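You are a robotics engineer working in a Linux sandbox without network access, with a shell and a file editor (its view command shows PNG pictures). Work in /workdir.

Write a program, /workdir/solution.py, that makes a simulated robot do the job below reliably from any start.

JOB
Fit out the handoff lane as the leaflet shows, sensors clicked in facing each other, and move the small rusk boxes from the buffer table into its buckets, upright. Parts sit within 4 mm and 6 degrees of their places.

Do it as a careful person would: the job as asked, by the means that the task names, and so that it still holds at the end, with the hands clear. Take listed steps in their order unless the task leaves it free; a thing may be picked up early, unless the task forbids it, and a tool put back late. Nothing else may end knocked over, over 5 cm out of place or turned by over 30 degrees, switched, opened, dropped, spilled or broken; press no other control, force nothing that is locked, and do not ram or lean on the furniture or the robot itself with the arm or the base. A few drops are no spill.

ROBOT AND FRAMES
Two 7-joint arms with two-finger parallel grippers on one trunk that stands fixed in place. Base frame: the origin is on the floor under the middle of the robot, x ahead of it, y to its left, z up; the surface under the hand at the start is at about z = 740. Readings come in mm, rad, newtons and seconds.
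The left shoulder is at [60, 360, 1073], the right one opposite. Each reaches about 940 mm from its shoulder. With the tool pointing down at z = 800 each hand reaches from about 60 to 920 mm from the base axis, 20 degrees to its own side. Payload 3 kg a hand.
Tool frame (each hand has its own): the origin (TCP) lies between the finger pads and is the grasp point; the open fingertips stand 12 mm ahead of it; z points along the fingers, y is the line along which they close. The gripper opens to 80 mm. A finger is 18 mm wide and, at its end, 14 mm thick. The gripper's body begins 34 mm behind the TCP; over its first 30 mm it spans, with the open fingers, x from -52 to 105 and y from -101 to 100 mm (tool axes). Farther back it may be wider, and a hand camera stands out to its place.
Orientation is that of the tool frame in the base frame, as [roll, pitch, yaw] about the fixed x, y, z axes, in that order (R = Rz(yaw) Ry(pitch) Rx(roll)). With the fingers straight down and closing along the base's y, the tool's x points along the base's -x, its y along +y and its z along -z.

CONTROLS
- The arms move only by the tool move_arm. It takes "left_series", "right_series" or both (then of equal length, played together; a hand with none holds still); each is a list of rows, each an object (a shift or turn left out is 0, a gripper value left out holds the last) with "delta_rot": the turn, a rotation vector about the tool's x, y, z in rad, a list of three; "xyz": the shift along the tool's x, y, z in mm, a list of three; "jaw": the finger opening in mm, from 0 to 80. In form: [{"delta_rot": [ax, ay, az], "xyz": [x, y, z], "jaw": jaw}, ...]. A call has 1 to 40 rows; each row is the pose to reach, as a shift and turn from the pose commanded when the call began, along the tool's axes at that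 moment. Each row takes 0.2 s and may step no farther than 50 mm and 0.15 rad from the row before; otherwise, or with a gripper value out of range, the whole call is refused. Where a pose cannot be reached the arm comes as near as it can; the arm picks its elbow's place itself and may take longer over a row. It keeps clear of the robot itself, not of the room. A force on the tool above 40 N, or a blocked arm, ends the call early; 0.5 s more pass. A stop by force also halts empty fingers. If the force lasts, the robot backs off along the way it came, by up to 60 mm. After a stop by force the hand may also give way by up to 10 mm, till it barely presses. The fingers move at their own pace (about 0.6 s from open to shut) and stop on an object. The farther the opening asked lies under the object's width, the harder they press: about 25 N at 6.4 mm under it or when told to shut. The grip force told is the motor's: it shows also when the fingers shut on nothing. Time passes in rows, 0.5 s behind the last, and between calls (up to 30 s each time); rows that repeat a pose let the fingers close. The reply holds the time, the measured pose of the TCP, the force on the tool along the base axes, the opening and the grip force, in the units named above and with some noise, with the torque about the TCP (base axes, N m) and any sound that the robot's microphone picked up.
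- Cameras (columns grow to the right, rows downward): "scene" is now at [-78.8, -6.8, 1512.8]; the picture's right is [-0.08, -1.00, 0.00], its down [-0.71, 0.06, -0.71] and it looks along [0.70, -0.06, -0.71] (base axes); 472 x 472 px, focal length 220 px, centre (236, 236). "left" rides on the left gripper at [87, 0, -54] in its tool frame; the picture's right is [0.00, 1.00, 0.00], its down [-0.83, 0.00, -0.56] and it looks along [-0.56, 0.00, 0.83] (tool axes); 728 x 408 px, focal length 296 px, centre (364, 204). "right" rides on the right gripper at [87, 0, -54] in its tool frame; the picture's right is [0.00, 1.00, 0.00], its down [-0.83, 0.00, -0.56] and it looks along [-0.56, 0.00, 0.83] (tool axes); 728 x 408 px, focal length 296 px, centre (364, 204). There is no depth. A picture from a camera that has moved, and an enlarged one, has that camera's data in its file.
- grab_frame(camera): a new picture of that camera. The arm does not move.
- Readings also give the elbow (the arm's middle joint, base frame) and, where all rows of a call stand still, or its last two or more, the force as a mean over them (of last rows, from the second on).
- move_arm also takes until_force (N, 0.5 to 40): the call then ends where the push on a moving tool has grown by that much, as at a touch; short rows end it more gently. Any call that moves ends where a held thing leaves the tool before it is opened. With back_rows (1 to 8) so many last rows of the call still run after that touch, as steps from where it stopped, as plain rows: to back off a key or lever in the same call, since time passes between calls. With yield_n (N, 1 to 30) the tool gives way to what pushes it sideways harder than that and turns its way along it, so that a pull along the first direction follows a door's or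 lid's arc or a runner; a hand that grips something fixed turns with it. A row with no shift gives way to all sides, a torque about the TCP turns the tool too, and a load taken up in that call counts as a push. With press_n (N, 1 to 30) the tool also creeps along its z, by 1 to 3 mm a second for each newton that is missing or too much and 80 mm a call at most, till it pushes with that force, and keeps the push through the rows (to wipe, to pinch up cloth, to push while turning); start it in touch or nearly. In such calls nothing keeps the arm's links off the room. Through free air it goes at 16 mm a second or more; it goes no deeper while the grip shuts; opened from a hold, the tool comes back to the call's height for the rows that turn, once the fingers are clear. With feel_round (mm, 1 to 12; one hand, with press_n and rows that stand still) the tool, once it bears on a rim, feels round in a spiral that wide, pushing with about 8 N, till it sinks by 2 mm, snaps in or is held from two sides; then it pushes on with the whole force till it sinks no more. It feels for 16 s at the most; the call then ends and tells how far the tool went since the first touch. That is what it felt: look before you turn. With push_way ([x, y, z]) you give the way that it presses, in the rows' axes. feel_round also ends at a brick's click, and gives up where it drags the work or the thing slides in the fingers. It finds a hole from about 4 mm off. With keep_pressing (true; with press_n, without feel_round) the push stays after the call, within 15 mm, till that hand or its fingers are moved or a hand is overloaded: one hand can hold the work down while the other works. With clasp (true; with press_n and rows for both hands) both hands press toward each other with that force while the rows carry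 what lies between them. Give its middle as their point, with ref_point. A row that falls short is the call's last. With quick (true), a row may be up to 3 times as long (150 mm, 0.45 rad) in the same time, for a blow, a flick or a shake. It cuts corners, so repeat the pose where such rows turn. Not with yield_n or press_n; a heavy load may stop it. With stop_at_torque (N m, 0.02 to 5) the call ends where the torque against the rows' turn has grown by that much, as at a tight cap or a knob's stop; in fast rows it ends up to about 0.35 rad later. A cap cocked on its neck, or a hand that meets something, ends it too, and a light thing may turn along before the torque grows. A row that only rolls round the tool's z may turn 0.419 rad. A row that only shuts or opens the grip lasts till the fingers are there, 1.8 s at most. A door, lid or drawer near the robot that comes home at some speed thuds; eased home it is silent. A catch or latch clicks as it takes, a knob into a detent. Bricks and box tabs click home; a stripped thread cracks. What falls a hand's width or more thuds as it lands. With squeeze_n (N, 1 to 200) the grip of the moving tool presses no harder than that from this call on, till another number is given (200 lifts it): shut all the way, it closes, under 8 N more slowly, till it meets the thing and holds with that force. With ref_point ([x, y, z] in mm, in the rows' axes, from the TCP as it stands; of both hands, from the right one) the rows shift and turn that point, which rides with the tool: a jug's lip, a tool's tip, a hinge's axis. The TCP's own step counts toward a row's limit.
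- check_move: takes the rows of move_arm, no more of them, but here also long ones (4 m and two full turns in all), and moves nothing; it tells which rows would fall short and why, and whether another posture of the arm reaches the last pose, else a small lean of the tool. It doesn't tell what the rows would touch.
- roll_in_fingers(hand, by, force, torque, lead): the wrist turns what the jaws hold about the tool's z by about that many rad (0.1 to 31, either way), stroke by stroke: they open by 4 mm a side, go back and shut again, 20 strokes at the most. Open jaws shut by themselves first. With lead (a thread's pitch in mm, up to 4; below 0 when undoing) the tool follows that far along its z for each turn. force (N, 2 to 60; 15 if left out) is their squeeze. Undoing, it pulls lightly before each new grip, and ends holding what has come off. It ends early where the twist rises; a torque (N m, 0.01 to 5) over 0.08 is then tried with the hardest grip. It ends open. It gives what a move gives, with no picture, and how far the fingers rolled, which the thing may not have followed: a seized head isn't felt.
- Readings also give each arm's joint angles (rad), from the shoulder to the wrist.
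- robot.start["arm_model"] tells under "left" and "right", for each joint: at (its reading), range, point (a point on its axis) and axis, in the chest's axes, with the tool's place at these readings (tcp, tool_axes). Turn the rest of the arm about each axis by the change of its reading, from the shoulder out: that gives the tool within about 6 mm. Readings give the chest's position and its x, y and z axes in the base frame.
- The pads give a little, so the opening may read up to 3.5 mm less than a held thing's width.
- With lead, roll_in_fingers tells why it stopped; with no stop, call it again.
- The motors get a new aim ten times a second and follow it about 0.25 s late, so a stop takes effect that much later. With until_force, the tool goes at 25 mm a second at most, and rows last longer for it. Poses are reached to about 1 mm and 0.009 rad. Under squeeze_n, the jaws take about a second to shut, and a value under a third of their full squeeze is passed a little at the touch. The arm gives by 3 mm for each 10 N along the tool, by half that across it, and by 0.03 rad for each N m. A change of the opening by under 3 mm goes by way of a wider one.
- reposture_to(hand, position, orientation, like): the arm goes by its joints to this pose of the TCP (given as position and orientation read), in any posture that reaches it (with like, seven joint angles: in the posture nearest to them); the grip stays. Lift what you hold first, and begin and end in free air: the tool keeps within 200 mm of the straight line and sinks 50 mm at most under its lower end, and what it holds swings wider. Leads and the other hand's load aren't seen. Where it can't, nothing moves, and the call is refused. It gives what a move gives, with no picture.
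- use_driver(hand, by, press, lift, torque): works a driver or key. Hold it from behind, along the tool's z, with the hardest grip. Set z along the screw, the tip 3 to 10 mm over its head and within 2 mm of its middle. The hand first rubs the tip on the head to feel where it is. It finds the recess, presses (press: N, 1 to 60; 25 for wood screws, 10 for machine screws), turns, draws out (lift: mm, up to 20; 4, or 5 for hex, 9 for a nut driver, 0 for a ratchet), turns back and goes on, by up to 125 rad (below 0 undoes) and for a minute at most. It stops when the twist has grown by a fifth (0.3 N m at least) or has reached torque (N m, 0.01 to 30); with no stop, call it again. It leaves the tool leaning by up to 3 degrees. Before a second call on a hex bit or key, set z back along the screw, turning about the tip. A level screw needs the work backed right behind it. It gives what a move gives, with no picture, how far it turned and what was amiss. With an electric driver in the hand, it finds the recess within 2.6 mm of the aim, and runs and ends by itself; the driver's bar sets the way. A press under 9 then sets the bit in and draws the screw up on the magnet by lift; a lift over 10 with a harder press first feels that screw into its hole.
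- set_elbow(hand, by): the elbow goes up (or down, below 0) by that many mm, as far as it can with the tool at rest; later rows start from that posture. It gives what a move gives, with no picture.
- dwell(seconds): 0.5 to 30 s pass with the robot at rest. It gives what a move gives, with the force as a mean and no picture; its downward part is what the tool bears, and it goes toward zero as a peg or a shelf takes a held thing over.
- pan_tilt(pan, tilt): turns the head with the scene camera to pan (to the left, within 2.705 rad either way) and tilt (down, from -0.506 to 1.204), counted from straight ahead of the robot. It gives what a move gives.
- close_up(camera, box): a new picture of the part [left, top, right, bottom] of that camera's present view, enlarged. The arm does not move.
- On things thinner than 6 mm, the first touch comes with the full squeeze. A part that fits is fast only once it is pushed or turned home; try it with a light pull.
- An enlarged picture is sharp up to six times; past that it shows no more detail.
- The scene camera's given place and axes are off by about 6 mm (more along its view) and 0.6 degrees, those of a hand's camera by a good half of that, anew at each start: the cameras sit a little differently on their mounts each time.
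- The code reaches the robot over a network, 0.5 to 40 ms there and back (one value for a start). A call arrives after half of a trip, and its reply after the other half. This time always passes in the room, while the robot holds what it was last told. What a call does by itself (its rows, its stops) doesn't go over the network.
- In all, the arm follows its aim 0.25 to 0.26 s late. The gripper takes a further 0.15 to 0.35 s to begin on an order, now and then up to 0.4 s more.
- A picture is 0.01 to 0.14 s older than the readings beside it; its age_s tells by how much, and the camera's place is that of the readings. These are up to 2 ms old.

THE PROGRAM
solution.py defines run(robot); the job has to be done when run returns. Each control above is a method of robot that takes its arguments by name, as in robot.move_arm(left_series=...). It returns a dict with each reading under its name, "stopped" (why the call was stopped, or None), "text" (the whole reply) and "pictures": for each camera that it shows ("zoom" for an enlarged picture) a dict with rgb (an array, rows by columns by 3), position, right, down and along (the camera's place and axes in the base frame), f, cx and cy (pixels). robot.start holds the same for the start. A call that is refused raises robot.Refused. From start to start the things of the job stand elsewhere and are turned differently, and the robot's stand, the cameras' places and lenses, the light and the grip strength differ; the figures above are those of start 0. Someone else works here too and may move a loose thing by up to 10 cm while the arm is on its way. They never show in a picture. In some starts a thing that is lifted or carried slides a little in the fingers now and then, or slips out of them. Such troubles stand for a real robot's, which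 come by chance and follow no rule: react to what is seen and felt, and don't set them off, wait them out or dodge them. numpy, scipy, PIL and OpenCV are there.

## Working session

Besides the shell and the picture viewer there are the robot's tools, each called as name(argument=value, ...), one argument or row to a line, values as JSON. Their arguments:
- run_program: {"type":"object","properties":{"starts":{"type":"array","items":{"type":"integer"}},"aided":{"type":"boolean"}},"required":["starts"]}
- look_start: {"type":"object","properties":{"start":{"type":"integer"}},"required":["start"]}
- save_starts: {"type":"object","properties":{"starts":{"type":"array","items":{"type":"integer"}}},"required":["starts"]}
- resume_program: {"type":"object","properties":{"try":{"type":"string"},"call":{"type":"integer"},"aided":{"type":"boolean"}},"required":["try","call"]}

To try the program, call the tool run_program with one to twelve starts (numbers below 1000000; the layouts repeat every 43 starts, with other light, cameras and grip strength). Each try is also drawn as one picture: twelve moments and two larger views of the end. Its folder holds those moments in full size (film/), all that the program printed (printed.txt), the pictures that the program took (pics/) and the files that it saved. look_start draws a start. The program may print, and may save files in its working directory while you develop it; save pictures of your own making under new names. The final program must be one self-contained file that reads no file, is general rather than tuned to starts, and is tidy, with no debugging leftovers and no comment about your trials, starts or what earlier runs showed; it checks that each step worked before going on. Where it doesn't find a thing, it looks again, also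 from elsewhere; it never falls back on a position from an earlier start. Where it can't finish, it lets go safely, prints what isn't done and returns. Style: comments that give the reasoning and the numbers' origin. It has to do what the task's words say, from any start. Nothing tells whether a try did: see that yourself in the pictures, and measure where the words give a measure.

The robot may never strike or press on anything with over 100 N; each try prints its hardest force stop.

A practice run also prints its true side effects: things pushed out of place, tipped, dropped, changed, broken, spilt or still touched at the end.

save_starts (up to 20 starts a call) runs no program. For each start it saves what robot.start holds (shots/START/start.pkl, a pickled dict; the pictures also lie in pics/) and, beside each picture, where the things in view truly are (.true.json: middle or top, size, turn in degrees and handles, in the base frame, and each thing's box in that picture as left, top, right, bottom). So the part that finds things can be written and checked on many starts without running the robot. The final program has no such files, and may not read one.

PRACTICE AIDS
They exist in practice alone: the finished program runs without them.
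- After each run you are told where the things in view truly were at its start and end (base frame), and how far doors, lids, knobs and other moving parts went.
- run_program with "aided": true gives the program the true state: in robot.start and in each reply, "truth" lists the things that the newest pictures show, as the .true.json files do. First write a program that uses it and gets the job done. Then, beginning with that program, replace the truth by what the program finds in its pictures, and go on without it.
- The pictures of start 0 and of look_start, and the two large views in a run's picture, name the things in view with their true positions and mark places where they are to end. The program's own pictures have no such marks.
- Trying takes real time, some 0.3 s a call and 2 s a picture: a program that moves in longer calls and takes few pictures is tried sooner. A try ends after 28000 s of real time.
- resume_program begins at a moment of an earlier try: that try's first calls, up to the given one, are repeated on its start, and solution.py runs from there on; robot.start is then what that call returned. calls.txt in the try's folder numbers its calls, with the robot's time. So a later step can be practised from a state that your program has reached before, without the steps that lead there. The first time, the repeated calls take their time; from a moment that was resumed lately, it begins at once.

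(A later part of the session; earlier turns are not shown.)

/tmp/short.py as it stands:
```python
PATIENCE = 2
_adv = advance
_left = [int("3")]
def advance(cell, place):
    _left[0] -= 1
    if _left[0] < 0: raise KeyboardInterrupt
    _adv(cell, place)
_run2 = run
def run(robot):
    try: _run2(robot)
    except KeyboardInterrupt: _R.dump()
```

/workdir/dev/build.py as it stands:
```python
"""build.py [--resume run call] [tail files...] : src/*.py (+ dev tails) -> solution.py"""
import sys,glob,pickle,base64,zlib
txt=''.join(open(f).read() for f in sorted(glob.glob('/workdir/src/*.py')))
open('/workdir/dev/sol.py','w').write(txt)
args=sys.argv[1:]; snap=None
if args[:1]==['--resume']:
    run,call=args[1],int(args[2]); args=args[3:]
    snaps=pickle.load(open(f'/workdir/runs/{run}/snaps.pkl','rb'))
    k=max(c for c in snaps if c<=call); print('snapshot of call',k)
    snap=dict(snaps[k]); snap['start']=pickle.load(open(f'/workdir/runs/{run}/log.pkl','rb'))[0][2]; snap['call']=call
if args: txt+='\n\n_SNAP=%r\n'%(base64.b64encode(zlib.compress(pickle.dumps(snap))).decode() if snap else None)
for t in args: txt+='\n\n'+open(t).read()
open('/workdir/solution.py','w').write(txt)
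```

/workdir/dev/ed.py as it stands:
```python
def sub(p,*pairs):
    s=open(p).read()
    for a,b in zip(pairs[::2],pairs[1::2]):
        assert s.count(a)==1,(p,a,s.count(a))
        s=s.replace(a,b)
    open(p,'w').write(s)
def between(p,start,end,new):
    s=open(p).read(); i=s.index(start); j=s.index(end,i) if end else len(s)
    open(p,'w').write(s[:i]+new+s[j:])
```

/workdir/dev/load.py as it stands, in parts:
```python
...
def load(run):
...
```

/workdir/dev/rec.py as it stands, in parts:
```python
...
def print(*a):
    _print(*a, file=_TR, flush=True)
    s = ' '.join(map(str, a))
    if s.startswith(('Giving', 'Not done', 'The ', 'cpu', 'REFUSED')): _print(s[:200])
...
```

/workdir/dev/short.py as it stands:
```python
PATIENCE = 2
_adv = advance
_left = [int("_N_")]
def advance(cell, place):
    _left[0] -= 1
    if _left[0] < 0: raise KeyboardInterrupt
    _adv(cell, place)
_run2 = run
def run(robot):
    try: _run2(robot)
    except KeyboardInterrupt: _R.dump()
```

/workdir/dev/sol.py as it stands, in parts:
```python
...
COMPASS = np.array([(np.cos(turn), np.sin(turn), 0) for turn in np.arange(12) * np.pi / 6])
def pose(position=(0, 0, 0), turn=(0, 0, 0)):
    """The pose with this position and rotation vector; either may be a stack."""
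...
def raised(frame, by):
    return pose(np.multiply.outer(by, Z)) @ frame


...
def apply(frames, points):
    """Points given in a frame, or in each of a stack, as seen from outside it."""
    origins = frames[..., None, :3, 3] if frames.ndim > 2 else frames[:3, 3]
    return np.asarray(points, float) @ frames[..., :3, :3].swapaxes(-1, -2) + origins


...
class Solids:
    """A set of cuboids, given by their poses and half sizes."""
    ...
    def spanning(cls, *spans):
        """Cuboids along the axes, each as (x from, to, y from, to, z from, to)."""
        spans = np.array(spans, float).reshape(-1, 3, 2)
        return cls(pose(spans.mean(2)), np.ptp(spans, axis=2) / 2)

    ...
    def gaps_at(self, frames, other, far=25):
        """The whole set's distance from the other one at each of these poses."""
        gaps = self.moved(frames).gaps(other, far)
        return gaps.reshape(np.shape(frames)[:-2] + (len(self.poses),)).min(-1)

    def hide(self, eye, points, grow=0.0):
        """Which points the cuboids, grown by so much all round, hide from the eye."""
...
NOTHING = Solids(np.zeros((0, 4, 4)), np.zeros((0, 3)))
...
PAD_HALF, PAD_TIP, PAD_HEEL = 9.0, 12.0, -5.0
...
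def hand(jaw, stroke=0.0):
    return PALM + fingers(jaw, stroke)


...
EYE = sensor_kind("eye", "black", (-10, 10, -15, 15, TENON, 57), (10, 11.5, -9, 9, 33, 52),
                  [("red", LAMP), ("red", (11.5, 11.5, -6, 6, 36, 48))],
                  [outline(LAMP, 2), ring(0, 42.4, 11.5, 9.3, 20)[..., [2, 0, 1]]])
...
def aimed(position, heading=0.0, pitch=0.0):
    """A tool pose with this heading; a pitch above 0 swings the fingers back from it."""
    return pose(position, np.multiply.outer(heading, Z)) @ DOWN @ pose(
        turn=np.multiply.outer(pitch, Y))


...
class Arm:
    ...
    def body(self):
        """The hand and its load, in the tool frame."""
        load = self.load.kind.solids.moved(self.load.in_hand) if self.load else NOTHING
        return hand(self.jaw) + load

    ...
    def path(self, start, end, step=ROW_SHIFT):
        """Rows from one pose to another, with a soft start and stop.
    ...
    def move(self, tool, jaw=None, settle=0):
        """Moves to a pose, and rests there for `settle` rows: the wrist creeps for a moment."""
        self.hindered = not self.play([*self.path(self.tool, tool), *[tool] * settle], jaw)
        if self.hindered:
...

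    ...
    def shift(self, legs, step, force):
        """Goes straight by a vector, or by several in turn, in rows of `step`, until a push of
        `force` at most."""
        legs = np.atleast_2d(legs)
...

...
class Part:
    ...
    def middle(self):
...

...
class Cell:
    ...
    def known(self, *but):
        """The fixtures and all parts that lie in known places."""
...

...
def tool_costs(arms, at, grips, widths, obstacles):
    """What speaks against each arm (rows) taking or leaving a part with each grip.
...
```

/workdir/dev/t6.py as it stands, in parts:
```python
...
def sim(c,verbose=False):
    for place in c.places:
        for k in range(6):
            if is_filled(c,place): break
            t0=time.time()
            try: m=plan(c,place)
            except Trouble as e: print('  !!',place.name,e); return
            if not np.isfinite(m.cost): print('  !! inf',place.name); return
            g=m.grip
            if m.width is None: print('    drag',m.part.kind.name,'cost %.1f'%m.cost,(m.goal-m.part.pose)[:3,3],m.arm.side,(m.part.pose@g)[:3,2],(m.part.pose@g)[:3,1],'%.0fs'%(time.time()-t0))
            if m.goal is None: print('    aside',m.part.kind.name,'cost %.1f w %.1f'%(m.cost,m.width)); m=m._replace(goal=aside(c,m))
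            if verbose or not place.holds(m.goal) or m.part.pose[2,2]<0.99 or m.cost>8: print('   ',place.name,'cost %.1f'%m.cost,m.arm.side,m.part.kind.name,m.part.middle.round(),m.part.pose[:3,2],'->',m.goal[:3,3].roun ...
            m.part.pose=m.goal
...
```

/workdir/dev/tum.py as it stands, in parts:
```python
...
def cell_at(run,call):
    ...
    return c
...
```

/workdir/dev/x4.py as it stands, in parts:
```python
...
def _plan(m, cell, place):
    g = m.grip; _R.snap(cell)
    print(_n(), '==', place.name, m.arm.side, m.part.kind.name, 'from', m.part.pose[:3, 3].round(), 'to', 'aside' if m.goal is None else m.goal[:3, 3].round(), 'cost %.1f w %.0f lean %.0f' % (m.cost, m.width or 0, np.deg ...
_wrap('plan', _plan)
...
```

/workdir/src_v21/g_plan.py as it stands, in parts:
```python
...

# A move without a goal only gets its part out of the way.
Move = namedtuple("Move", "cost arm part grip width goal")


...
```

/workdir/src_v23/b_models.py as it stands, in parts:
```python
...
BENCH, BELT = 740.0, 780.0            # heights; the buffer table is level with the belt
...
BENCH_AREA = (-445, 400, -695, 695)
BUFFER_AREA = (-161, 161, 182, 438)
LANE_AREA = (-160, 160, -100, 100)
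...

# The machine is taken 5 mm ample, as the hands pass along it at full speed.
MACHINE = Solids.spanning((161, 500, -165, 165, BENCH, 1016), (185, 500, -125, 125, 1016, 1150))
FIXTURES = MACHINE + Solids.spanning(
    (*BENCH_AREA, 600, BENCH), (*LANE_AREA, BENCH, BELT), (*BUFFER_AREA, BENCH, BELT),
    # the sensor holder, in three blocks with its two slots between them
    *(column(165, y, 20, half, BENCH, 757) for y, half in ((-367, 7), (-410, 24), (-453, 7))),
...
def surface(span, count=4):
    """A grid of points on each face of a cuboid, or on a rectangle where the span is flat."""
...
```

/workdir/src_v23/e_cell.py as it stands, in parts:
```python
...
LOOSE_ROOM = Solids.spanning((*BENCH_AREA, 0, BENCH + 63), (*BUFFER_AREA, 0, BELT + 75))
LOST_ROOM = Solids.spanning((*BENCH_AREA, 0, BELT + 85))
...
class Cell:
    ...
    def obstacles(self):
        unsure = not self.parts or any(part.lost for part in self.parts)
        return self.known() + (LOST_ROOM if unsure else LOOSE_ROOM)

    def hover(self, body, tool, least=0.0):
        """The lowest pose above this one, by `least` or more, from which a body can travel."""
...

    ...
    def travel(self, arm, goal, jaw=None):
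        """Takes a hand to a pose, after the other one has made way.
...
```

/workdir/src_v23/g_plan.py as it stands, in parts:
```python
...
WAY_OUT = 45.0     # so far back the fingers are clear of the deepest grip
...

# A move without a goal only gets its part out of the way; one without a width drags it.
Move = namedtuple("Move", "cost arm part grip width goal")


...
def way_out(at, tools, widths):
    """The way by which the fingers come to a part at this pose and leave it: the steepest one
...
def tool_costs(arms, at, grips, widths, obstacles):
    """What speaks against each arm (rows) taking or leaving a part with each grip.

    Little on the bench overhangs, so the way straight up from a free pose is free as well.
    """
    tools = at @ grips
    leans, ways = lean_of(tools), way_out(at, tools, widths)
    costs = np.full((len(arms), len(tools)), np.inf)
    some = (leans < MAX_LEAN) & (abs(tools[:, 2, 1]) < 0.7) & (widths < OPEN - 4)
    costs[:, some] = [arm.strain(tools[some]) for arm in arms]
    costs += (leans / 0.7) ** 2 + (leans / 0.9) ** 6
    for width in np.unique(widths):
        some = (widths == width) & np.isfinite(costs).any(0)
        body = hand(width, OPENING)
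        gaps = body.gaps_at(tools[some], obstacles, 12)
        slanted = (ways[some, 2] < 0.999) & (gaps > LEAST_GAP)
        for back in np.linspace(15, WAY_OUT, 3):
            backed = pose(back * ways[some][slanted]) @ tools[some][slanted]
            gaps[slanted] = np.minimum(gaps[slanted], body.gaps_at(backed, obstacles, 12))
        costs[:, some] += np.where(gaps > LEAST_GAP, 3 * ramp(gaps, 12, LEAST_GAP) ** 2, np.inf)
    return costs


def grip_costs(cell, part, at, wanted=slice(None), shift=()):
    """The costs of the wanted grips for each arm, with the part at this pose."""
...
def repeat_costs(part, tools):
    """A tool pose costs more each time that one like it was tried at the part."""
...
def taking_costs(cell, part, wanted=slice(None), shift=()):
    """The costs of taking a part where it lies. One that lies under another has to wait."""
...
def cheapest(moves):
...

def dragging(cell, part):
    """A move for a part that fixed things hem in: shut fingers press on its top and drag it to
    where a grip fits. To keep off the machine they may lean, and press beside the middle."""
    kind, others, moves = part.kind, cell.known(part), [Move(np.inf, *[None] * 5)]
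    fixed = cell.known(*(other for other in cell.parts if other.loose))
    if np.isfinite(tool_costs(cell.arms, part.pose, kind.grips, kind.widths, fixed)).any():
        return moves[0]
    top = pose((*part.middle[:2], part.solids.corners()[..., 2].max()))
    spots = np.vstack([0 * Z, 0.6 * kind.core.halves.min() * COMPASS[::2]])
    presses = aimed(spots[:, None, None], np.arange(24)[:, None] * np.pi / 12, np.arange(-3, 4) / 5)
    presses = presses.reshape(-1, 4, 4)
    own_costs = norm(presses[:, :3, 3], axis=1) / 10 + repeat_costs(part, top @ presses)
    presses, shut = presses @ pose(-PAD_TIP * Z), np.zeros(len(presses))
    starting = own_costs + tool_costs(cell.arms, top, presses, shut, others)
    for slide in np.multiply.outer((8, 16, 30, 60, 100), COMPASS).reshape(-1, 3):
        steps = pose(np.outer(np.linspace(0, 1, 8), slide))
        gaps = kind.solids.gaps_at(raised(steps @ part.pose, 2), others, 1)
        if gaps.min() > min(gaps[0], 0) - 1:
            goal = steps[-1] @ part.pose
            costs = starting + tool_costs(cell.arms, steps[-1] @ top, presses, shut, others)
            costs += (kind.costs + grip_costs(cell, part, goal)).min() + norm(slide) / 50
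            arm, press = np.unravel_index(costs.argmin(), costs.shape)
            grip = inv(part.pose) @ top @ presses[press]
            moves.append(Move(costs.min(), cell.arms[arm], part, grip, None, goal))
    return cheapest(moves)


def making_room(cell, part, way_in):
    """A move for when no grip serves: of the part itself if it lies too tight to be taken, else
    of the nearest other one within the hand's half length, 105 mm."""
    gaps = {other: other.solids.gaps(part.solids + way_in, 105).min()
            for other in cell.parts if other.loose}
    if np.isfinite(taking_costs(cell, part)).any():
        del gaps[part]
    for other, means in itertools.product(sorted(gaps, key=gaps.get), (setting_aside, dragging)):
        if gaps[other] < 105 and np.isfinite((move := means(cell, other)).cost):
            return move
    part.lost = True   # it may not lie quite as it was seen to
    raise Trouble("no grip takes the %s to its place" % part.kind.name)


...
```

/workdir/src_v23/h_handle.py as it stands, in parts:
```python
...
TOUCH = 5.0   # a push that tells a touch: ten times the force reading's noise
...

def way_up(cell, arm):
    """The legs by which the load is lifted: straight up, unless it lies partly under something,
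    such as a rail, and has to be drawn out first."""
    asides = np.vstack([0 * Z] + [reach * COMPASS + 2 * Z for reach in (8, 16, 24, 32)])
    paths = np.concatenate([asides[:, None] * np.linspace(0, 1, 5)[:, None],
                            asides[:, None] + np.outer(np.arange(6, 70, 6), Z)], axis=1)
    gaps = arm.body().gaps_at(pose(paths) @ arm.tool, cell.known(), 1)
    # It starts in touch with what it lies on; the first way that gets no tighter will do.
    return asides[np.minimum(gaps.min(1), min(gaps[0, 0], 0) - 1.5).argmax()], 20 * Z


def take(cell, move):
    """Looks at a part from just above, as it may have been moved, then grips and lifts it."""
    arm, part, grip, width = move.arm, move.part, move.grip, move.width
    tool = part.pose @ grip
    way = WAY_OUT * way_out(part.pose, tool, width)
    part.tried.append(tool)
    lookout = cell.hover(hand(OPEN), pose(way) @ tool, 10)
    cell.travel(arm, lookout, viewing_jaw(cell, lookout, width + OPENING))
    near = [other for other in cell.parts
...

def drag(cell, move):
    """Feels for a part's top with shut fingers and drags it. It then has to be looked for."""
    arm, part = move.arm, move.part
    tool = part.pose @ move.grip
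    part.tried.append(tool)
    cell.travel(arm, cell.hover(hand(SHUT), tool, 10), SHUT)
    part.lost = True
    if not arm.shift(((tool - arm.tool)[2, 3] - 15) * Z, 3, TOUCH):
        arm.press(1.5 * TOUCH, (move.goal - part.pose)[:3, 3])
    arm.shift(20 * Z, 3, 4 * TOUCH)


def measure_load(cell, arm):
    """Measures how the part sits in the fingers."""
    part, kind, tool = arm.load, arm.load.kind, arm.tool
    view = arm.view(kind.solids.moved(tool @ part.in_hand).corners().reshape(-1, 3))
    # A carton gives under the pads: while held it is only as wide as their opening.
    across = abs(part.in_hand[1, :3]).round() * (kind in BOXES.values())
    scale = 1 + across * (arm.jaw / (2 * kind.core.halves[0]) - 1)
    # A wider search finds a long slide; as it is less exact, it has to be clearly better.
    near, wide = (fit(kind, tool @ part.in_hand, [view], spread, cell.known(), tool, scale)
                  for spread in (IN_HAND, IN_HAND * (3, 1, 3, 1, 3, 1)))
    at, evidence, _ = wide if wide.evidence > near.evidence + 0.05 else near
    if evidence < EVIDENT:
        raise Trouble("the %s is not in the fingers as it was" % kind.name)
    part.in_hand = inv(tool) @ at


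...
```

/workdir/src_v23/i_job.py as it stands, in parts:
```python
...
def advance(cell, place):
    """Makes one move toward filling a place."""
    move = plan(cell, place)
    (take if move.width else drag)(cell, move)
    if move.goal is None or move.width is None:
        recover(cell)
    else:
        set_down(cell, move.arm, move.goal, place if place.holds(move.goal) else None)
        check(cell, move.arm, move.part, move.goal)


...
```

```bash
cd /workdir/dev; cat > t28.py <<'E'
from t6 import *
rng=np.random.default_rng(0); N=40000
for call in (75,194):
    c=cell_at('041_start12',call); p=[q for q in c.parts if q.kind is EYE][0]
    top=pose((*p.middle[:2],797))
    for jaw,off in ((0,0),(70,42),(70,-42)):
        H,P,R=rng.uniform(-2,2,N),rng.uniform(-0.9,0.3,N),rng.uniform(-0.75,0.75,N)
        S=np.c_[rng.uniform(-7,7,N),rng.uniform(-12,12,N),np.zeros(N)]
        pr=aimed(S,H,P)@pose(turn=np.outer(R,X))@pose((0,-off,-PAD_TIP))
        t0=time.time(); k=tool_costs(c.arms,top,pr,np.full(len(pr),float(jaw)),c.known(p)); 
        print(call,jaw,off,np.isfinite(k).sum(1),'%.1fs'%(time.time()-t0))
        for i in np.argsort(k.min(0))[:4]:
            if np.isfinite(k[:,i].min()): print('    %.1f'%k[:,i].min(),np.array([H[i],P[i],R[i]]),S[i],'gap %.1f'%hand(jaw,6).gaps_at(top@pr[i],c.known(p)))
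E
python t28.py
```

```text
75 0 0 [ 0 31] 0.7s
    2.8 [-0.22 -0.56  0.07] [-6.03 -8.17  0.  ] gap 4.9
    3.7 [-0.19 -0.61  0.03] [-1.96 -0.56  0.  ] gap 3.5
    3.8 [ 0.07 -0.47  0.24] [-5.51 11.99  0.  ] gap 2.3
    3.8 [-0.04 -0.52  0.06] [-5.24 -0.83  0.  ] gap 2.8
75 70 42 [  0 108] 0.5s
    1.6 [-0.36 -0.54  0.01] [ -6.71 -11.97   0.  ] gap 9.8
    1.6 [-0.37 -0.46 -0.04] [ -6.36 -11.74   0.  ] gap 8.5
    2.0 [-0.38 -0.42 -0.05] [ -6.46 -10.45   0.  ] gap 6.5
    2.0 [-0.27 -0.58  0.05] [ -0.3  -10.14   0.  ] gap 8.4
75 70 -42 [  0 136] 0.6s
    2.3 [ 0.5  -0.49 -0.09] [-4.97 -9.73  0.  ] gap 6.2
    2.7 [ 0.47 -0.61 -0.26] [-6.69 -2.33  0.  ] gap 7.3
    2.8 [ 0.31 -0.46 -0.15] [-6.93  1.54  0.  ] gap 4.8
    2.8 [ 0.48 -0.6  -0.2 ] [-5.56 -7.65  0.  ] gap 6.1
194 0 0 [ 0 28] 1.0s
    2.9 [-0.4  -0.42 -0.72] [-6.42 -8.79  0.  ] gap 10.1
    3.2 [ 0.01 -0.6  -0.48] [-6.66 -9.95  0.  ] gap 6.5
    3.2 [-0.35 -0.45 -0.73] [-4.36 -3.49  0.  ] gap 8.5
    3.2 [-0.31 -0.45 -0.75] [-5.65 -3.72  0.  ] gap 8.4
194 70 42 [  0 246] 0.6s
    0.9 [-0.16 -0.26 -0.44] [-3.04 -7.41  0.  ] gap 11.3
    0.9 [-0.08 -0.29 -0.46] [-3.51 -9.6   0.  ] gap 13.3
    1.0 [-0.03 -0.3  -0.34] [ -5.83 -11.     0.  ] gap 9.2
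    1.1 [-0.13 -0.32 -0.39] [ -4.57 -10.3    0.  ] gap 13.0
194 70 -42 [ 0 38] 0.9s
    2.8 [ 0.18 -0.54 -0.43] [-6.35  6.55  0.  ] gap 6.7
    2.9 [ 0.07 -0.58 -0.48] [-5.54  1.52  0.  ] gap 7.1
    3.7 [ 0.1  -0.55 -0.5 ] [-5.23 10.64  0.  ] gap 6.2
    3.7 [ 0.04 -0.63 -0.5 ] [-3.82 -0.89  0.  ] gap 5.9
```

```bash
cd /workdir; python - <<'E'
import sys; sys.path.insert(0,'dev')
from ed import *
sub('src/b_models.py','''# The machine is taken 5 mm ample, as the hands pass along it at full speed.
MACHINE = Solids.spanning((161, 500, -165, 165, BENCH, 1016), (185, 500, -125, 125, 1016, 1150))
FIXTURES = MACHINE + Solids.spanning(
    (*BENCH_AREA, 600, BENCH), (*LANE_AREA, BENCH, BELT), (*BUFFER_AREA, BENCH, BELT),
''','''# The machine is taken 5 mm ample, as the hands pass along it at full speed. They keep out of
# its mouth too, but a part may tip into that.
MACHINE = Solids.spanning((161, 500, -165, 165, BENCH, 1016), (185, 500, -125, 125, 1016, 1150))
FIXTURES = Solids.spanning(
    (*BENCH_AREA, 600, BENCH), (*LANE_AREA, BENCH, BELT), (*BUFFER_AREA, BENCH, BELT),
    # the machine's front, in four blocks round its mouth
    *((161, 500, *ys, BENCH, 1016) for ys in ((-165, -100), (100, 165))),
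    *((161, 500, -100, 100, *zs) for zs in ((BENCH, BELT), (872, 1016))),
''')
sub('src/e_cell.py','return self.known() + (LOST_ROOM if unsure else LOOSE_ROOM)','return self.known() + MACHINE + (LOST_ROOM if unsure else LOOSE_ROOM)')
sub('src/g_plan.py','''    tools = at @ grips
    leans, ways''','''    tools, obstacles = at @ grips, obstacles + MACHINE
    leans, ways''',
'''# A move without a goal only gets its part out of the way; one without a width drags it.
Move = namedtuple("Move", "cost arm part grip width goal")
''','''# A move without a goal only gets its part out of the way.
Move = namedtuple("Move", "cost arm part grip width goal drags", defaults=[None] * 6)
''')
between('src/g_plan.py','def dragging(','def making_room(','''def fingertip_presses(part, width, count=30000):
    """Tool poses, at any slant, in which the tip of one finger rests on top of a part, and
    what speaks against each: pressed beside its middle, a part turns rather than slides."""
    solids, random = part.solids, np.random.default_rng(0)
    points = np.vstack(apply(solids.poses, surface((-1, 1) * 3, 5) * solids.halves[:, None]))
    spots = random.choice(points[~solids.hide(part.middle + 1e4 * Z, points + Z, 0.5)], count)
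    headings, pitches, rolls = random.uniform(-1, 1, (3, count)) * [[np.pi], [0.7], [0.6]]
    tips = np.outer(random.choice((-1, 1), count), Y * (width / 2 + 7)) + PAD_TIP * Z
    presses = aimed(spots, headings, pitches) @ pose(turn=np.outer(rolls, X)) @ pose(-tips)
    return presses, norm((spots - part.middle)[:, :2], axis=1) / 10 + repeat_costs(part, presses)


def dragging(cell, part, width=70.0):
    """A move for a part that fixed things hem in: one finger presses on it and drags it to where
    a grip fits. With the fingers wide apart, the hand's body stays out of the corner."""
    def costs_after(slide):
        return tool_costs(cell.arms, pose(slide), presses, np.full(len(presses), width), others)

    kind, others, moves = part.kind, cell.known(part), [Move(np.inf)]
    fixed = cell.known(*(other for other in cell.parts if other.loose))
    if np.isfinite(tool_costs(cell.arms, part.pose, kind.grips, kind.widths, fixed)).any():
        return moves[0]
    presses, starting = fingertip_presses(part, width)
    starting = starting + costs_after(0 * Z)
    best = np.argsort(starting.min(0))[:300]
    presses, starting = presses[best], starting[:, best]
    for slide in np.multiply.outer((8, 16, 30, 60, 100), COMPASS).reshape(-1, 3):
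        steps = pose(np.outer(np.linspace(0, 1, 8), slide)) @ part.pose
        gaps = kind.solids.gaps_at(raised(steps, 2), others, 1)
        if gaps.min() > min(gaps[0], 0) - 1:
            costs = starting + np.maximum(costs_after(slide / 2), costs_after(slide))
            costs += (kind.costs + grip_costs(cell, part, steps[-1])).min() + norm(slide) / 50
            arm, press = np.unravel_index(costs.argmin(), costs.shape)
            grip = inv(part.pose) @ presses[press]
            moves.append(Move(costs.min(), cell.arms[arm], part, grip, width, steps[-1], True))
    return cheapest(moves)


''')
sub('src/g_plan.py','''    gaps = {other: other.solids.gaps(part.solids + way_in, 105).min()
            for other in cell.parts if other.loose}
    if np.isfinite(taking_costs(cell, part)).any():
        del gaps[part]
''','''    stuck = np.isinf(taking_costs(cell, part)).all()
    gaps = {other: other.solids.gaps(part.solids + (NOTHING if stuck else way_in), 105).min()
            for other in cell.parts if other.loose and (stuck or other is not part)}
''')
between('src/h_handle.py','def way_up(','def take(','''def way_up(cell, arm):
    """The legs by which the load is lifted: straight up, unless it lies partly under something,
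    such as a rail, and has to be drawn out first, level or aslant."""
    asides = np.vstack([0 * Z] + [reach * COMPASS + rise * Z
                                  for rise in (2, 15, 30) for reach in (8, 16, 24, 32)])
    paths = np.concatenate([asides[:, None] * np.linspace(0, 1, 5)[:, None],
                            asides[:, None] + np.outer(np.arange(6, 70, 6), Z)], axis=1)
    gaps = arm.body().gaps_at(pose(paths) @ arm.tool, cell.known(), 1)
    # It starts in touch with what it lies on; the first way that gets no tighter will do.
    return asides[np.minimum(gaps.min(1), min(gaps[0, 0], 0) - 1.5).argmax()], 20 * Z


''')
between('src/h_handle.py','def drag(','def measure_load(','''def drag(cell, move):
    """Feels for a part's top with a fingertip and drags it. It then has to be looked for."""
    arm, part = move.arm, move.part
    tool = part.pose @ move.grip
    way = WAY_OUT * way_out(part.pose, tool, move.width)
    part.tried.append(tool)
    cell.travel(arm, cell.hover(hand(move.width), pose(way) @ tool, 10), move.width)
    part.lost = True
    if not arm.shift([(tool - arm.tool)[:3, 3] + way, -way, -15 * Z], 3, TOUCH):
        arm.press(1.5 * TOUCH, (move.goal - part.pose)[:3, 3])
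    arm.shift(way, 3, 4 * TOUCH)


''')
sub('src/i_job.py','''    (take if move.width else drag)(cell, move)
    if move.goal is None or move.width is None:''','''    (drag if move.drags else take)(cell, move)
    if move.drags or move.goal is None:''')
sub('dev/t6.py','if m.width is None: print','if m.drags: print')
sub('dev/x4.py',"'aside' if m.goal is None else","'DRAG' if m.drags else '', 'aside' if m.goal is None else")
E
python dev/build.py >/dev/null; cd dev; time python t25.py 041_start12:194
```

```text
041_start12
    drag eye cost 6.3 [  -0. -100.    0.] right [ 0.25  0.31 -0.92] [0.12 0.93 0.35] 8s
    eye cost 6.3 right eye [ 142. -120.  775.] [-0. -0.  1.] -> [ 142. -220.  740.] [-0. -0.  1.] w 70.0 [26. 48. 48.] [24. 24.] 8.3s
real	0m14.975s
user	0m14.191s
sys	0m0.968s
```

```bash
cd /workdir; sed 's/_N_/5/; s/PATIENCE = 2/PATIENCE = 3/' dev/short.py > /tmp/short.py; python dev/build.py --resume 041_start12 194 dev/rec.py dev/x4.py /tmp/short.py
```

```text
snapshot of call 194
```

resume_program(
  try="041_start12",
  call=194,
)

```text
start 12: the program ran to its end; ended at 546 s after 107 calls; force stops 0; side effects: none; picture: runs/043_start12/film.png
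truly, at the start (base frame, mm): lane bucket middle [550.0, -332.0, 756.0], turned 92.0 degrees; lane bucket middle [665.0, -379.0, 756.0], turned 74.0 degrees; lane bucket middle [768.0, -320.0, 756.0], turned -89.0 degrees; lane bucket middle [868.0, -312.0, 756.0], turned -89.0 degrees; guide rail middle [553.0, -210.0, 750.0], turned -99.0 degrees; guide rail middle [627.0, -521.0, 750.0], turned -73.0 degrees; small rusk box middle [838.0, 275.0, 817.0], turned -122.0 degrees; small rusk box middle [578.0, 325.0, 817.0], turned -94.0 degrees; small rusk box middle [652.0, 330.0, 817.0], turned -92.0 degrees; small rusk box middle [663.0, 178.0, 817.0], turned -86.0 degrees; small rusk box middle [837.0, 361.0, 817.0], turned -167.0 degrees; small rusk box middle [777.0, 167.0, 817.0], turned -89.0 degrees; small rusk box middle [663.0, 259.0, 817.0], turned -12.0 degrees; small rusk box middle [760.0, 253.0, 817.0], turned -82.0 degrees; small rusk box middle [589.0, 261.0, 817.0], turned -92.0 degrees; small rusk box middle [735.0, 335.0, 817.0], turned 74.0 degrees
truly, at the end (base frame, mm): lane bucket middle [598.0, -50.0, 796.0], turned -90.0 degrees; lane bucket middle [832.0, -49.0, 796.0], turned -90.0 degrees; lane bucket middle [754.0, -50.0, 796.0], turned 89.0 degrees; lane bucket middle [676.0, -50.0, 796.0], turned -90.0 degrees; guide rail middle [715.0, 37.0, 824.0], turned -90.0 degrees; guide rail middle [715.0, -137.0, 824.0], turned -90.0 degrees; small rusk box middle [838.0, 275.0, 817.0], turned -122.0 degrees; small rusk box middle [578.0, 325.0, 817.0], turned -94.0 degrees; small rusk box middle [831.0, -90.0, 828.0], turned -90.0 degrees; small rusk box middle [777.0, 167.0, 817.0], turned -89.0 degrees; small rusk box middle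 [663.0, 259.0, 817.0], turned -12.0 degrees; small rusk box middle [760.0, 253.0, 817.0], turned -82.0 degrees; small rusk box middle [589.0, 261.0, 817.0], turned -92.0 degrees; small rusk box middle [584.0, 182.0, 817.0], turned 161.0 degrees; small rusk box middle [833.0, -8.0, 828.0], turned -90.0 degrees; photo eye middle [598.0, 71.0, 836.0], turned -90.0 degrees
cpu 23 wall 229
```

```bash
cd /workdir; cut -c1-200 runs/043_start12/trace.txt | head -70; python dev/build.py --resume 040_start21 273 dev/rec.py dev/x4.py /tmp/short.py
```

```text
[194] prepared; lane [715.11 -49.54] lost []
[194] == eye right eye from [ 142.00 -120.00  740.00] to DRAG [ 142.00 -220.00  740.00] cost 6.3 w 70 lean 24 [ 26.00  48.00  48.00]
     [197] {'until_force': 5.0} err [ 0.27 -1.92 21.57] F [ 0.10 -1.30  1.80] jaw 70.2 ['stopped in row 22 (right hand): touch'] 
     [198] {'press_n': 7.5} err [  0.31   5.40 -24.30] F [-0.20  6.50  6.80] jaw 69.4  
     [199] {'until_force': 20.0} err [-1.00 -3.99 -3.92] F [-0.10 -0.40 -1.10] jaw 70.2  
[199] ?? search 142 -120 ['eye']
     [215] examined eye  [ 132.00 -145.00  755.00] [-0.55 -0.84  0.01]
    [215] ?? eye at [ 132.00 -145.00  755.00] up [-0.55 -0.84  0.01]
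[215] == eye right eye from [ 151.00 -116.00  755.00] to  [-117.00  122.00  807.00] cost 9.2 w 22 lean 52 [ 1.00 -5.00 54.00]
     [221] fit      eye ev 0.69 [-0.32 -0.08  0.07] [ 0.04  0.04  9.46]
     [223] {'until_force': 5.0} err [ 0.78  1.93  0.68] F [-0.40 -0.50  0.30] jaw 31.4  
     [224] {'squeeze_n': 200} err [ 0.00  0.00 -0.10] F [-0.70 -0.30  0.60] jaw 21.7  
     [225] {'until_force': 15.0} err [ 0.80 -1.00  0.30] F [-0.20 -0.50 -1.00] jaw 21.7  z 775.4
     [230] fit hand eye ev 0.77 [ 0.13  0.23  0.17] [-4.16  4.77  6.34]
     [230] fit hand eye ev 0.75 [ 0.12  0.29  0.15] [-2.86  5.05  4.34]
     [234] trim 3 [-0.48  0.13  0.23] [ 1.02  3.49 -1.82]
     [235] {'until_force': 10.0} err [ 0.00 -0.30  1.73] F [-1.50 -0.40  5.30] jaw 21.7 ['heard: snap'] z 807.7
     [236] {'press_n': 10} err [ 0.00  0.00  0.00] F [-0.90 -1.40  9.30] jaw 21.7  z 807.7
     [237] {'until_force': 3} err [ 0.00  0.00 -9.00] F [-1.60 -1.10 -0.40] jaw 21.7 ['stopped in row 13 (right hand): touch'] z 807.7
     [239] {'until_force': 15.0} err [-0.60 -0.15 -0.30] F [-0.30 -0.70  0.10] jaw 45.8  
     [242] fit      eye ev 0.67 [ 0.41 -0.17  0.56] [-1.57 -0.70  2.35]
[242] == reflector right reflector from [ 155.00 -506.00  741.00] to  [-117.00 -122.00  807.00] cost 2.5 w 36 lean 15 [  0.00   0.00  53.00]
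     [246] fit      reflector ev 0.73 [ 0.21 -0.31 -0.33] [-0.18  0.51 -4.81]
     [248] {'until_force': 5.0} err [-0.03 -0.22  1.37] F [ 0.50 -0.10  0.20] jaw 59.7  
     [249] {'squeeze_n': 200} err [-0.00  0.10 -0.40] F [ 0.10  0.00 -0.10] jaw 35.5  
     [250] {'until_force': 15.0} err [ 0.70 -0.10  0.00] F [-0.50 -0.20 -0.90] jaw 35.5  z 760.7
     [251] ELBOW raise_elbow right [-0.51  1.28  0.58  0.86 -0.76  0.90 -2.61] -> [-0.33  1.20  0.19  0.89 -0.32  0.82 -2.75] moved [ 0.40  0.20  1.00] 
     [254] fit hand reflector ev 0.74 [ 0.30 -0.05 -0.03] [ 0.57 -1.50  0.13]
     [254] fit hand reflector ev 0.71 [ 0.03  0.01  0.13] [ 1.11 -1.63  0.19]
     [256] trim 1 [ 0.54 -0.08  0.47] [-2.46  2.47 -3.51]
     [257] {'until_force': 10.0} err [-0.20 -0.40  2.57] F [-1.40  2.60  3.40] jaw 35.5 ['heard: snap'] z 808.6
     [258] {'press_n': 10.0, 'feel_round': 3} err [-0.10  1.20 -1.80] F [ 2.00 -1.80  8.10] jaw 35.4 ['the right tool went since the first touch: [0.0, 1.0, -1.1]'] z 806.8
     [259] {'press_n': 10} err [ 0.00  0.00  0.00] F [ 2.70 -1.10  7.50] jaw 35.5  z 806.8
     [260] {'until_force': 3} err [ 0.00  0.00 -9.00] F [ 4.00 -1.00 -0.60] jaw 35.5 ['stopped in row 3 (right hand): touch'] z 806.8
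     [262] {'until_force': 15.0} err [-0.04  0.30 -1.30] F [ 0.00 -0.10 -1.00] jaw 59.5  
     [265] fit      reflector ev 0.79 [ 0.28  0.26  0.42] [-2.54  1.93  0.39]
[265] == right box of row 1 right yellow box from [-52.00 228.00 780.00] to  [117.00 -42.00 791.00] cost 1.5 w 40 lean 15 [-10.00   0.00  69.00]
     [267] fit      yellow box ev 0.70 [-0.24  0.52  0.14] [ 0.06  0.02 -0.06]
     [267] fit      yellow box ev 0.75 [-0.07  0.21  0.24] [ 0.40  0.04  7.28]
     [267] fit      red box ev 0.70 [ 0.20  0.41  0.09] [ 0.02 -0.25  3.81]
     [267] fit      red box ev 0.82 [ 0.36  0.53  0.00] [ 0.23 -0.41  0.61]
     [267] fit      red box ev 0.74 [ 0.01  0.45  0.10] [ 0.47 -0.43 -0.72]
     [267] fit      yellow box ev 0.81 [ 0.77  0.24  0.13] [ 0.25  0.30 -7.97]
     [269] {'until_force': 5.0} err [ 0.30 -1.26 -1.59] F [-0.90  0.70  0.30] jaw 53.8  
     [270] {'squeeze_n': 18.0} err [ 0.00 -0.10  0.10] F [ 0.00 -0.70 -0.10] jaw 39.4  
     [271] {'until_force': 15.0} err [ 0.10  0.70  0.90] F [ 0.00 -0.30 -0.50] jaw 39.1  z 800.8
     [275] fit hand yellow box ev 0.84 [ 0.80 -0.16 -0.84] [ 1.34 -5.02 -0.22]
     [275] fit hand yellow box ev 0.89 [ 0.64 -0.12 -0.97] [ 2.42  0.55 -0.39]
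     [276] trim 0 [-0.19 -0.40 -0.75] [-2.99 -1.26  1.07]
     [277] {'until_force': 10.0} err [-0.50  0.10  1.45] F [-0.10  0.50  1.40] jaw 39.1  z 791.5
     [279] {'until_force': 15.0} err [ 0.30 -1.19  0.10] F [-0.10 -1.10  0.20] jaw 62.9  
     [282] fit      yellow box ev 0.89 [-0.69 -0.39  0.52] [-0.88  4.48  4.01]
[282] == left box of row 1 left yellow box from [ 134.00  201.00  780.00] to  [ 117.00   42.00  791.00] cost 2.5 w 40 lean 23 [-14.00   0.00  69.00]
     [285] fit      blue box ev 0.84 [ 0.16  0.26  0.49] [-0.15  0.31  4.38]
     [285] fit      yellow box ev 0.92 [ 0.40  0.31  0.43] [ 0.04 -0.87  5.83]
     [287] {'until_force': 5.0} err [ 0.75 -0.32  0.41] F [ 0.20 -0.20  0.60] jaw 56.2  
     [288] {'squeeze_n': 18.0} err [-0.10 -0.10 -0.10] F [ 0.50  0.80 -0.40] jaw 39.2  
     [289] {'until_force': 15.0} err [-0.80 -0.50  1.10] F [-0.20  0.40 -0.20] jaw 38.8  z 801.3
     [293] fit hand yellow box ev 0.82 [-0.56 -0.03 -0.89] [-0.03 19.89 -0.37]
     [293] fit hand yellow box ev 0.84 [ 0.66  0.06 -0.84] [ 1.18  2.92 -0.56]
     [295] trim 1 [ 0.34  0.55 -0.09] [ 1.43 -0.45  3.14]
     [296] {'until_force': 10.0} err [-0.30 -0.40  2.41] F [-0.30 -4.00  2.00] jaw 38.9  z 792.4
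     [298] {'until_force': 15.0} err [ 0.20  1.06 -1.80] F [ 0.10 -0.10  0.00] jaw 57.1  
     [301] fit      yellow box ev 0.94 [ 1.01  0.05  0.73] [ 0.45  8.98 -3.32]
cpu 23 wall 229
snapshot of call 0
```

resume_program(
  try="040_start21",
  call=273,
)

```text
start 21: the program ran to its end; ended at 660 s after 120 calls; force stops 0; side effects: none; picture: runs/044_start21/film.png
truly, at the start (base frame, mm): lane bucket middle [520.0, -279.0, 756.0], turned -143.0 degrees; lane bucket middle [649.0, -186.0, 756.0], turned 87.0 degrees; lane bucket middle [410.0, -53.0, 756.0], turned -75.0 degrees; lane bucket middle [798.0, -270.0, 756.0], turned -127.0 degrees; guide rail middle [649.0, -387.0, 750.0], turned -86.0 degrees; guide rail middle [704.0, -458.0, 750.0], turned -101.0 degrees; small rusk box middle [784.0, 328.0, 817.0], turned -89.0 degrees; small rusk box middle [527.0, 387.0, 817.0], turned -95.0 degrees; small rusk box middle [635.0, 374.0, 817.0], turned 89.0 degrees; small rusk box middle [638.0, 241.0, 817.0], turned -97.0 degrees; small rusk box middle [816.0, 396.0, 817.0], turned -174.0 degrees; small rusk box middle [720.0, 245.0, 817.0], turned 68.0 degrees; small rusk box middle [625.0, 312.0, 817.0], turned -102.0 degrees; small rusk box middle [705.0, 325.0, 817.0], turned -88.0 degrees; small rusk box middle [545.0, 299.0, 817.0], turned -72.0 degrees; small rusk box middle [729.0, 389.0, 817.0], turned -84.0 degrees
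truly, at the end (base frame, mm): lane bucket middle [626.0, 1.0, 796.0], turned -90.0 degrees; lane bucket middle [548.0, 0.0, 796.0], turned 90.0 degrees; lane bucket middle [782.0, 1.0, 796.0], turned 90.0 degrees; lane bucket middle [704.0, 0.0, 796.0], turned -90.0 degrees; guide rail middle [665.0, 87.0, 824.0], turned -90.0 degrees; guide rail middle [665.0, -87.0, 824.0], turned -90.0 degrees; small rusk box middle [784.0, 328.0, 817.0], turned -89.0 degrees; small rusk box middle [527.0, 387.0, 817.0], turned -95.0 degrees; small rusk box middle [635.0, 374.0, 817.0], turned 89.0 degrees; small rusk box middle [781.0, -40.0, 828.0], turned 90.0 degrees; small rusk box middle [816.0, 396.0, 817.0], turned -174.0 degrees; small rusk box middle [720.0, 245.0, 817.0], turned 68.0 degrees; small rusk box middle [625.0, 312.0, 817.0], turned -102.0 degrees; small rusk box middle [705.0, 325.0, 817.0], turned -88.0 degrees; small rusk box middle [545.0, 299.0, 817.0], turned -72.0 degrees; small rusk box middle [783.0, 42.0, 828.0], turned 90.0 degrees
cpu 31 wall 232
```

```bash
cd /workdir; cut -c1-200 runs/044_start21/trace.txt | head -50
```

```text
[273] prepared; lane [ 665.06    0.46] lost ['yellow box']
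[273] ?? search 117 -40 ['yellow box']
     [287] examined yellow box  [126.00 -40.00 830.00] [ 0.88  0.01  0.48]
    [287] ?? yellow box at [126.00 -40.00 830.00] up [ 0.88  0.01  0.48]
[287] == right box of row 1 left yellow box from [ 93.00 -40.00 812.00] to  [-263.00   97.00  764.00] cost 12.9 w 40 lean 44 [ 14.00   0.00  56.00]
     [291] {'until_force': 5.0} err [-0.73 -0.82  0.11] F [-0.30 -1.10 -0.60] jaw 54.0  
     [292] {'squeeze_n': 18.0} err [-0.40 -0.30  0.40] F [ 0.40 -0.10 -0.10] jaw 39.2  
     [293] {'until_force': 15.0} err [ 0.94  1.51 -0.20] F [ 0.50  0.60 -0.50] jaw 39.2  z 846.9
     [297] fit hand yellow box ev 0.87 [-0.64  0.19 -0.38] [ 3.74 50.52 -0.10]
     [297] fit hand yellow box ev 0.85 [-0.65  0.18 -0.43] [  3.65  49.41   0.51]
     [299] trim 1 [-0.08  0.22 -0.46] [ 1.51  3.35 -2.72]
     [300] {'until_force': 10.0} err [ 0.90 -0.90  1.64] F [-2.10  0.60  6.50] jaw 39.1  z 764.9
     [302] {'until_force': 15.0} err [-0.11  0.01 -2.10] F [ 0.20 -0.30 -0.70] jaw 62.9  
     [305] fit      yellow box ev 0.95 [ 0.26 -0.34  0.19] [ 4.05 -3.06 -2.49]
[305] == right box of row 1 left yellow box from [-26.00 240.00 780.00] to  [117.00 -42.00 791.00] cost 3.0 w 40 lean 15 [-18.00   0.00  69.00]
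     [306] ELBOW raise_elbow left [-0.01  0.22  0.72  2.60  0.41  0.43 -2.03] -> [-0.01  0.22  0.72  2.60  0.41  0.43 -2.03] moved [ 0.10 -0.00  0.10] 
     [309] fit      yellow box ev 0.86 [-0.42  0.04  0.20] [ 0.46 -0.42 -4.71]
     [309] fit      red box ev 0.84 [-0.11  0.13  0.48] [ 0.53 -1.27  6.74]
     [309] fit      red box ev 0.89 [-0.29 -0.21  0.20] [ 0.22 -0.65 -0.59]
     [309] fit      yellow box ev 0.92 [-0.78 -0.28  0.23] [-0.07 -0.49  0.95]
     [309] fit      blue box ev 0.94 [-0.29 -0.20  0.01] [ 0.40 -0.03 -8.97]
     [309] fit      blue box ev 0.93 [-0.86 -0.28  0.20] [ 0.42  0.26  8.10]
     [311] {'until_force': 5.0} err [-0.66  0.06 -1.03] F [ 1.00  0.20 -0.10] jaw 49.5  
     [312] {'squeeze_n': 18.0} err [ 0.10 -0.10 -0.10] F [-0.20  0.40  0.30] jaw 39.1  
     [313] {'until_force': 15.0} err [-0.10 -0.80  0.70] F [-0.70 -0.30 -0.40] jaw 39.1  z 801.2
     [317] fit hand yellow box ev 0.89 [ 0.46  0.06 -0.10] [-0.63  6.21  2.16]
     [317] fit hand yellow box ev 0.90 [ 0.50  0.07 -0.03] [-0.45  4.06  1.03]
     [321] trim 3 [-0.92 -0.74  0.28] [-4.91  3.98  3.46]
     [322] {'until_force': 10.0} err [-0.60  0.30  1.58] F [-1.20  1.80  2.70] jaw 39.3  z 791.6
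     [324] {'until_force': 15.0} err [ 0.10 -0.74  0.00] F [ 0.20 -0.00 -0.30] jaw 63.2  
     [327] fit      yellow box ev 0.94 [-0.80 -0.49  0.16] [-1.22 -8.57  0.13]
[327] == left box of row 1 left yellow box from [  64.00  389.00  780.00] to  [ 117.00   42.00  791.00] cost 3.0 w 40 lean 7 [ 10.00   0.00  65.00]
     [332] fit      yellow box ev 0.88 [-0.23 -0.14  0.33] [ 0.49 -0.24  0.63]
     [332] fit      yellow box ev 0.89 [ 0.21 -0.02 -0.15] [ 0.31  0.11 -1.37]
     [332] fit      blue box ev 0.84 [-0.22 -0.35  0.21] [-0.01 -0.01 -3.87]
     [332] fit      red box ev 0.88 [-0.42 -0.38  0.13] [ 0.46 -0.07 -6.09]
     [332] fit      red box ev 0.87 [-0.13 -0.14 -0.14] [ 0.82  0.01  5.78]
     [332] fit      red box ev 0.95 [ 0.43  0.25 -0.15] [ 0.09 -0.07  7.92]
     [334] {'until_force': 5.0} err [-0.41  0.53  0.29] F [-0.00 -0.30 -0.70] jaw 49.5  
     [335] {'squeeze_n': 18.0} err [ 0.00  0.10  0.10] F [-0.00 -0.70  1.10] jaw 39.4  
     [336] {'until_force': 15.0} err [-0.20 -0.10  0.50] F [ 0.10  0.40  0.00] jaw 39.4  z 800.7
     [340] fit hand yellow box ev 0.94 [ 0.02  0.19 -0.19] [ 3.11  0.25 -6.24]
     [340] fit hand yellow box ev 0.95 [-0.14  0.14 -0.28] [ 2.26  4.39 -5.47]
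Setback: the yellow box has slipped out
[341] ?? search 116 40 ['yellow box']
     [357] examined yellow box  [ 117.00   39.00  828.00] [-0.01  0.00  1.00]
    [357] ?? yellow box at [ 117.00   39.00  828.00] up [-0.01  0.00  1.00]
[357] == left box of row 1 right yellow box from [ 117.00   39.00  791.00] to  [ 117.00   42.00  791.00] cost 1.2 w 40 lean 15 [-5.00  0.00 69.00]
     [359] ELBOW raise_elbow right [ 0.05 -0.41 -0.52  2.47 -0.23  1.05 -0.31] -> [-0.23 -0.37 -0.26  2.48 -0.11  1.03 -0.41] moved [ 0.20  0.30  0.00] 
     [361] fit      yellow box ev 0.90 [-0.06 -0.17  0.25] [ 0.04 -0.50 -6.44]
```

```bash
cd /workdir; cp -r src src_v24; python dev/build.py >/dev/null; cd dev; cat t9.py; python - <<'E'
import glob,pickle,numpy as np
seen={}
for f in sorted(glob.glob('/workdir/runs/0[2-4]*/map.pkl')):
    st=int(f.split('start')[1].split('/')[0])%43
    m=pickle.load(open(f,'rb'))
    if any(p[2] for p in m['parts']) or st in seen: continue
    seen[st]=m
for st,m in sorted(seen.items()):
    L=m['lanes'][0]; print(st,L[:2,3].round(),'%.2f'%np.arctan2(L[1,0],L[0,0]),m['stand'][0][0,:2,3].round(),[(p[0][:3],*p[1][:3,3].round().astype(int).tolist()) for p in m['parts'] if p[0] in('eye','reflector')])
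E
```

```text
from t6 import *
rng=np.random.default_rng(int(sys.argv[1])); t00=time.time(); bad=[];n=0
while time.time()-t00<540:
    st=rng.choice([0,3,5,7,9,10,11]); c=case('017_start%d'%st)
    k=rng.integers(20)
    for i,place in enumerate(c.places[:k+1]):
        if not is_filled(c,place):
            ps=[p for p in c.parts if p.kind is place.kind and p.loose]; p=ps[rng.integers(len(ps))]
            src=p.middle; p.pose=place.pose
            if i<k: is_filled(c,place)
    if place.pose is not p.pose or p.place: continue
    for _ in range(300):
        xy=src[:2]+(place.pose[:2,3]-src[:2])*rng.random()+rng.normal(0,30,2)
        r=p.kind.rests[rng.integers(6)]
        if p.kind is RAIL and abs(r[2,0])>.5: continue
        z=BELT if within(xy,BUFFER_AREA) or within(xy,LANE_AREA) else BENCH
        at=pose((*xy,z),Z*rng.uniform(0,7))@r
        if p.kind.solids.gaps_at(at,c.known(p),1)>-.01: break
    else: continue
    p.pose=at; n+=1; out=[]; t0=time.time()
    for j in range(6):
        try: m=plan(c,place)
        except Trouble as e: out.append(str(e)); break
        out.append('%s%s %.0f'%('' if m.part is p else m.part.kind.name+' ','a' if m.goal is None else '>' if place.holds(m.goal) else 's',m.cost))
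        if np.isinf(m.cost): break
        m.part.pose=aside(c,m) if m.goal is None else m.goal
        if is_filled(c,place): break
    ok=is_filled(c,place)
    print('ok ' if ok else 'BAD',st,place.name,apply(at,p.kind.middle).round(),at[:3,2].round(1),at[2,:3].round(),out,'%.0fs'%(time.time()-t0),flush=True)
0 [665.  -0.] -0.00 [ 338. -385.] [('eye', -62, -148, 740), ('ref', 74, -186, 741)]
1 [665. 100.] 0.00 [ 327. -458.] [('eye', 19, -170, 740), ('ref', 54, -398, 740)]
2 [665. -50.] 0.00 [ 324. -424.] [('eye', 20, -135, 740), ('ref', 68, -549, 740)]
3 [665.  50.] 0.00 [ 319. -434.] [('eye', 65, -492, 740), ('ref', 45, -337, 741)]
4 [715.   0.] 0.00 [ 350. -373.] [('eye', 165, -380, 745), ('ref', -95, -473, 740)]
5 [715.  50.] 0.00 [ 324. -375.] [('eye', 96, -130, 741), ('ref', 53, -452, 739)]
6 [665.   0.] 0.00 [ 308. -468.] [('eye', -27, -537, 740), ('ref', 27, -544, 741)]
7 [765. 100.] -0.00 [ 340. -381.] [('eye', 72, -517, 740), ('ref', -90, -495, 740)]
9 [665.   0.] 0.00 [ 327. -437.] [('eye', 77, -498, 740), ('ref', -73, -351, 741)]
11 [ 665. -100.] -0.00 [ 334. -414.] [('eye', 36, -164, 740), ('ref', 200, -297, 740)]
12 [715. -50.] 0.00 [ 314. -429.] [('eye', 142, -120, 740), ('ref', 155, -506, 741)]
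21 [665.   0.] 0.00 [ 334. -440.] [('eye', 29, -284, 740), ('ref', 64, -563, 740)]
```

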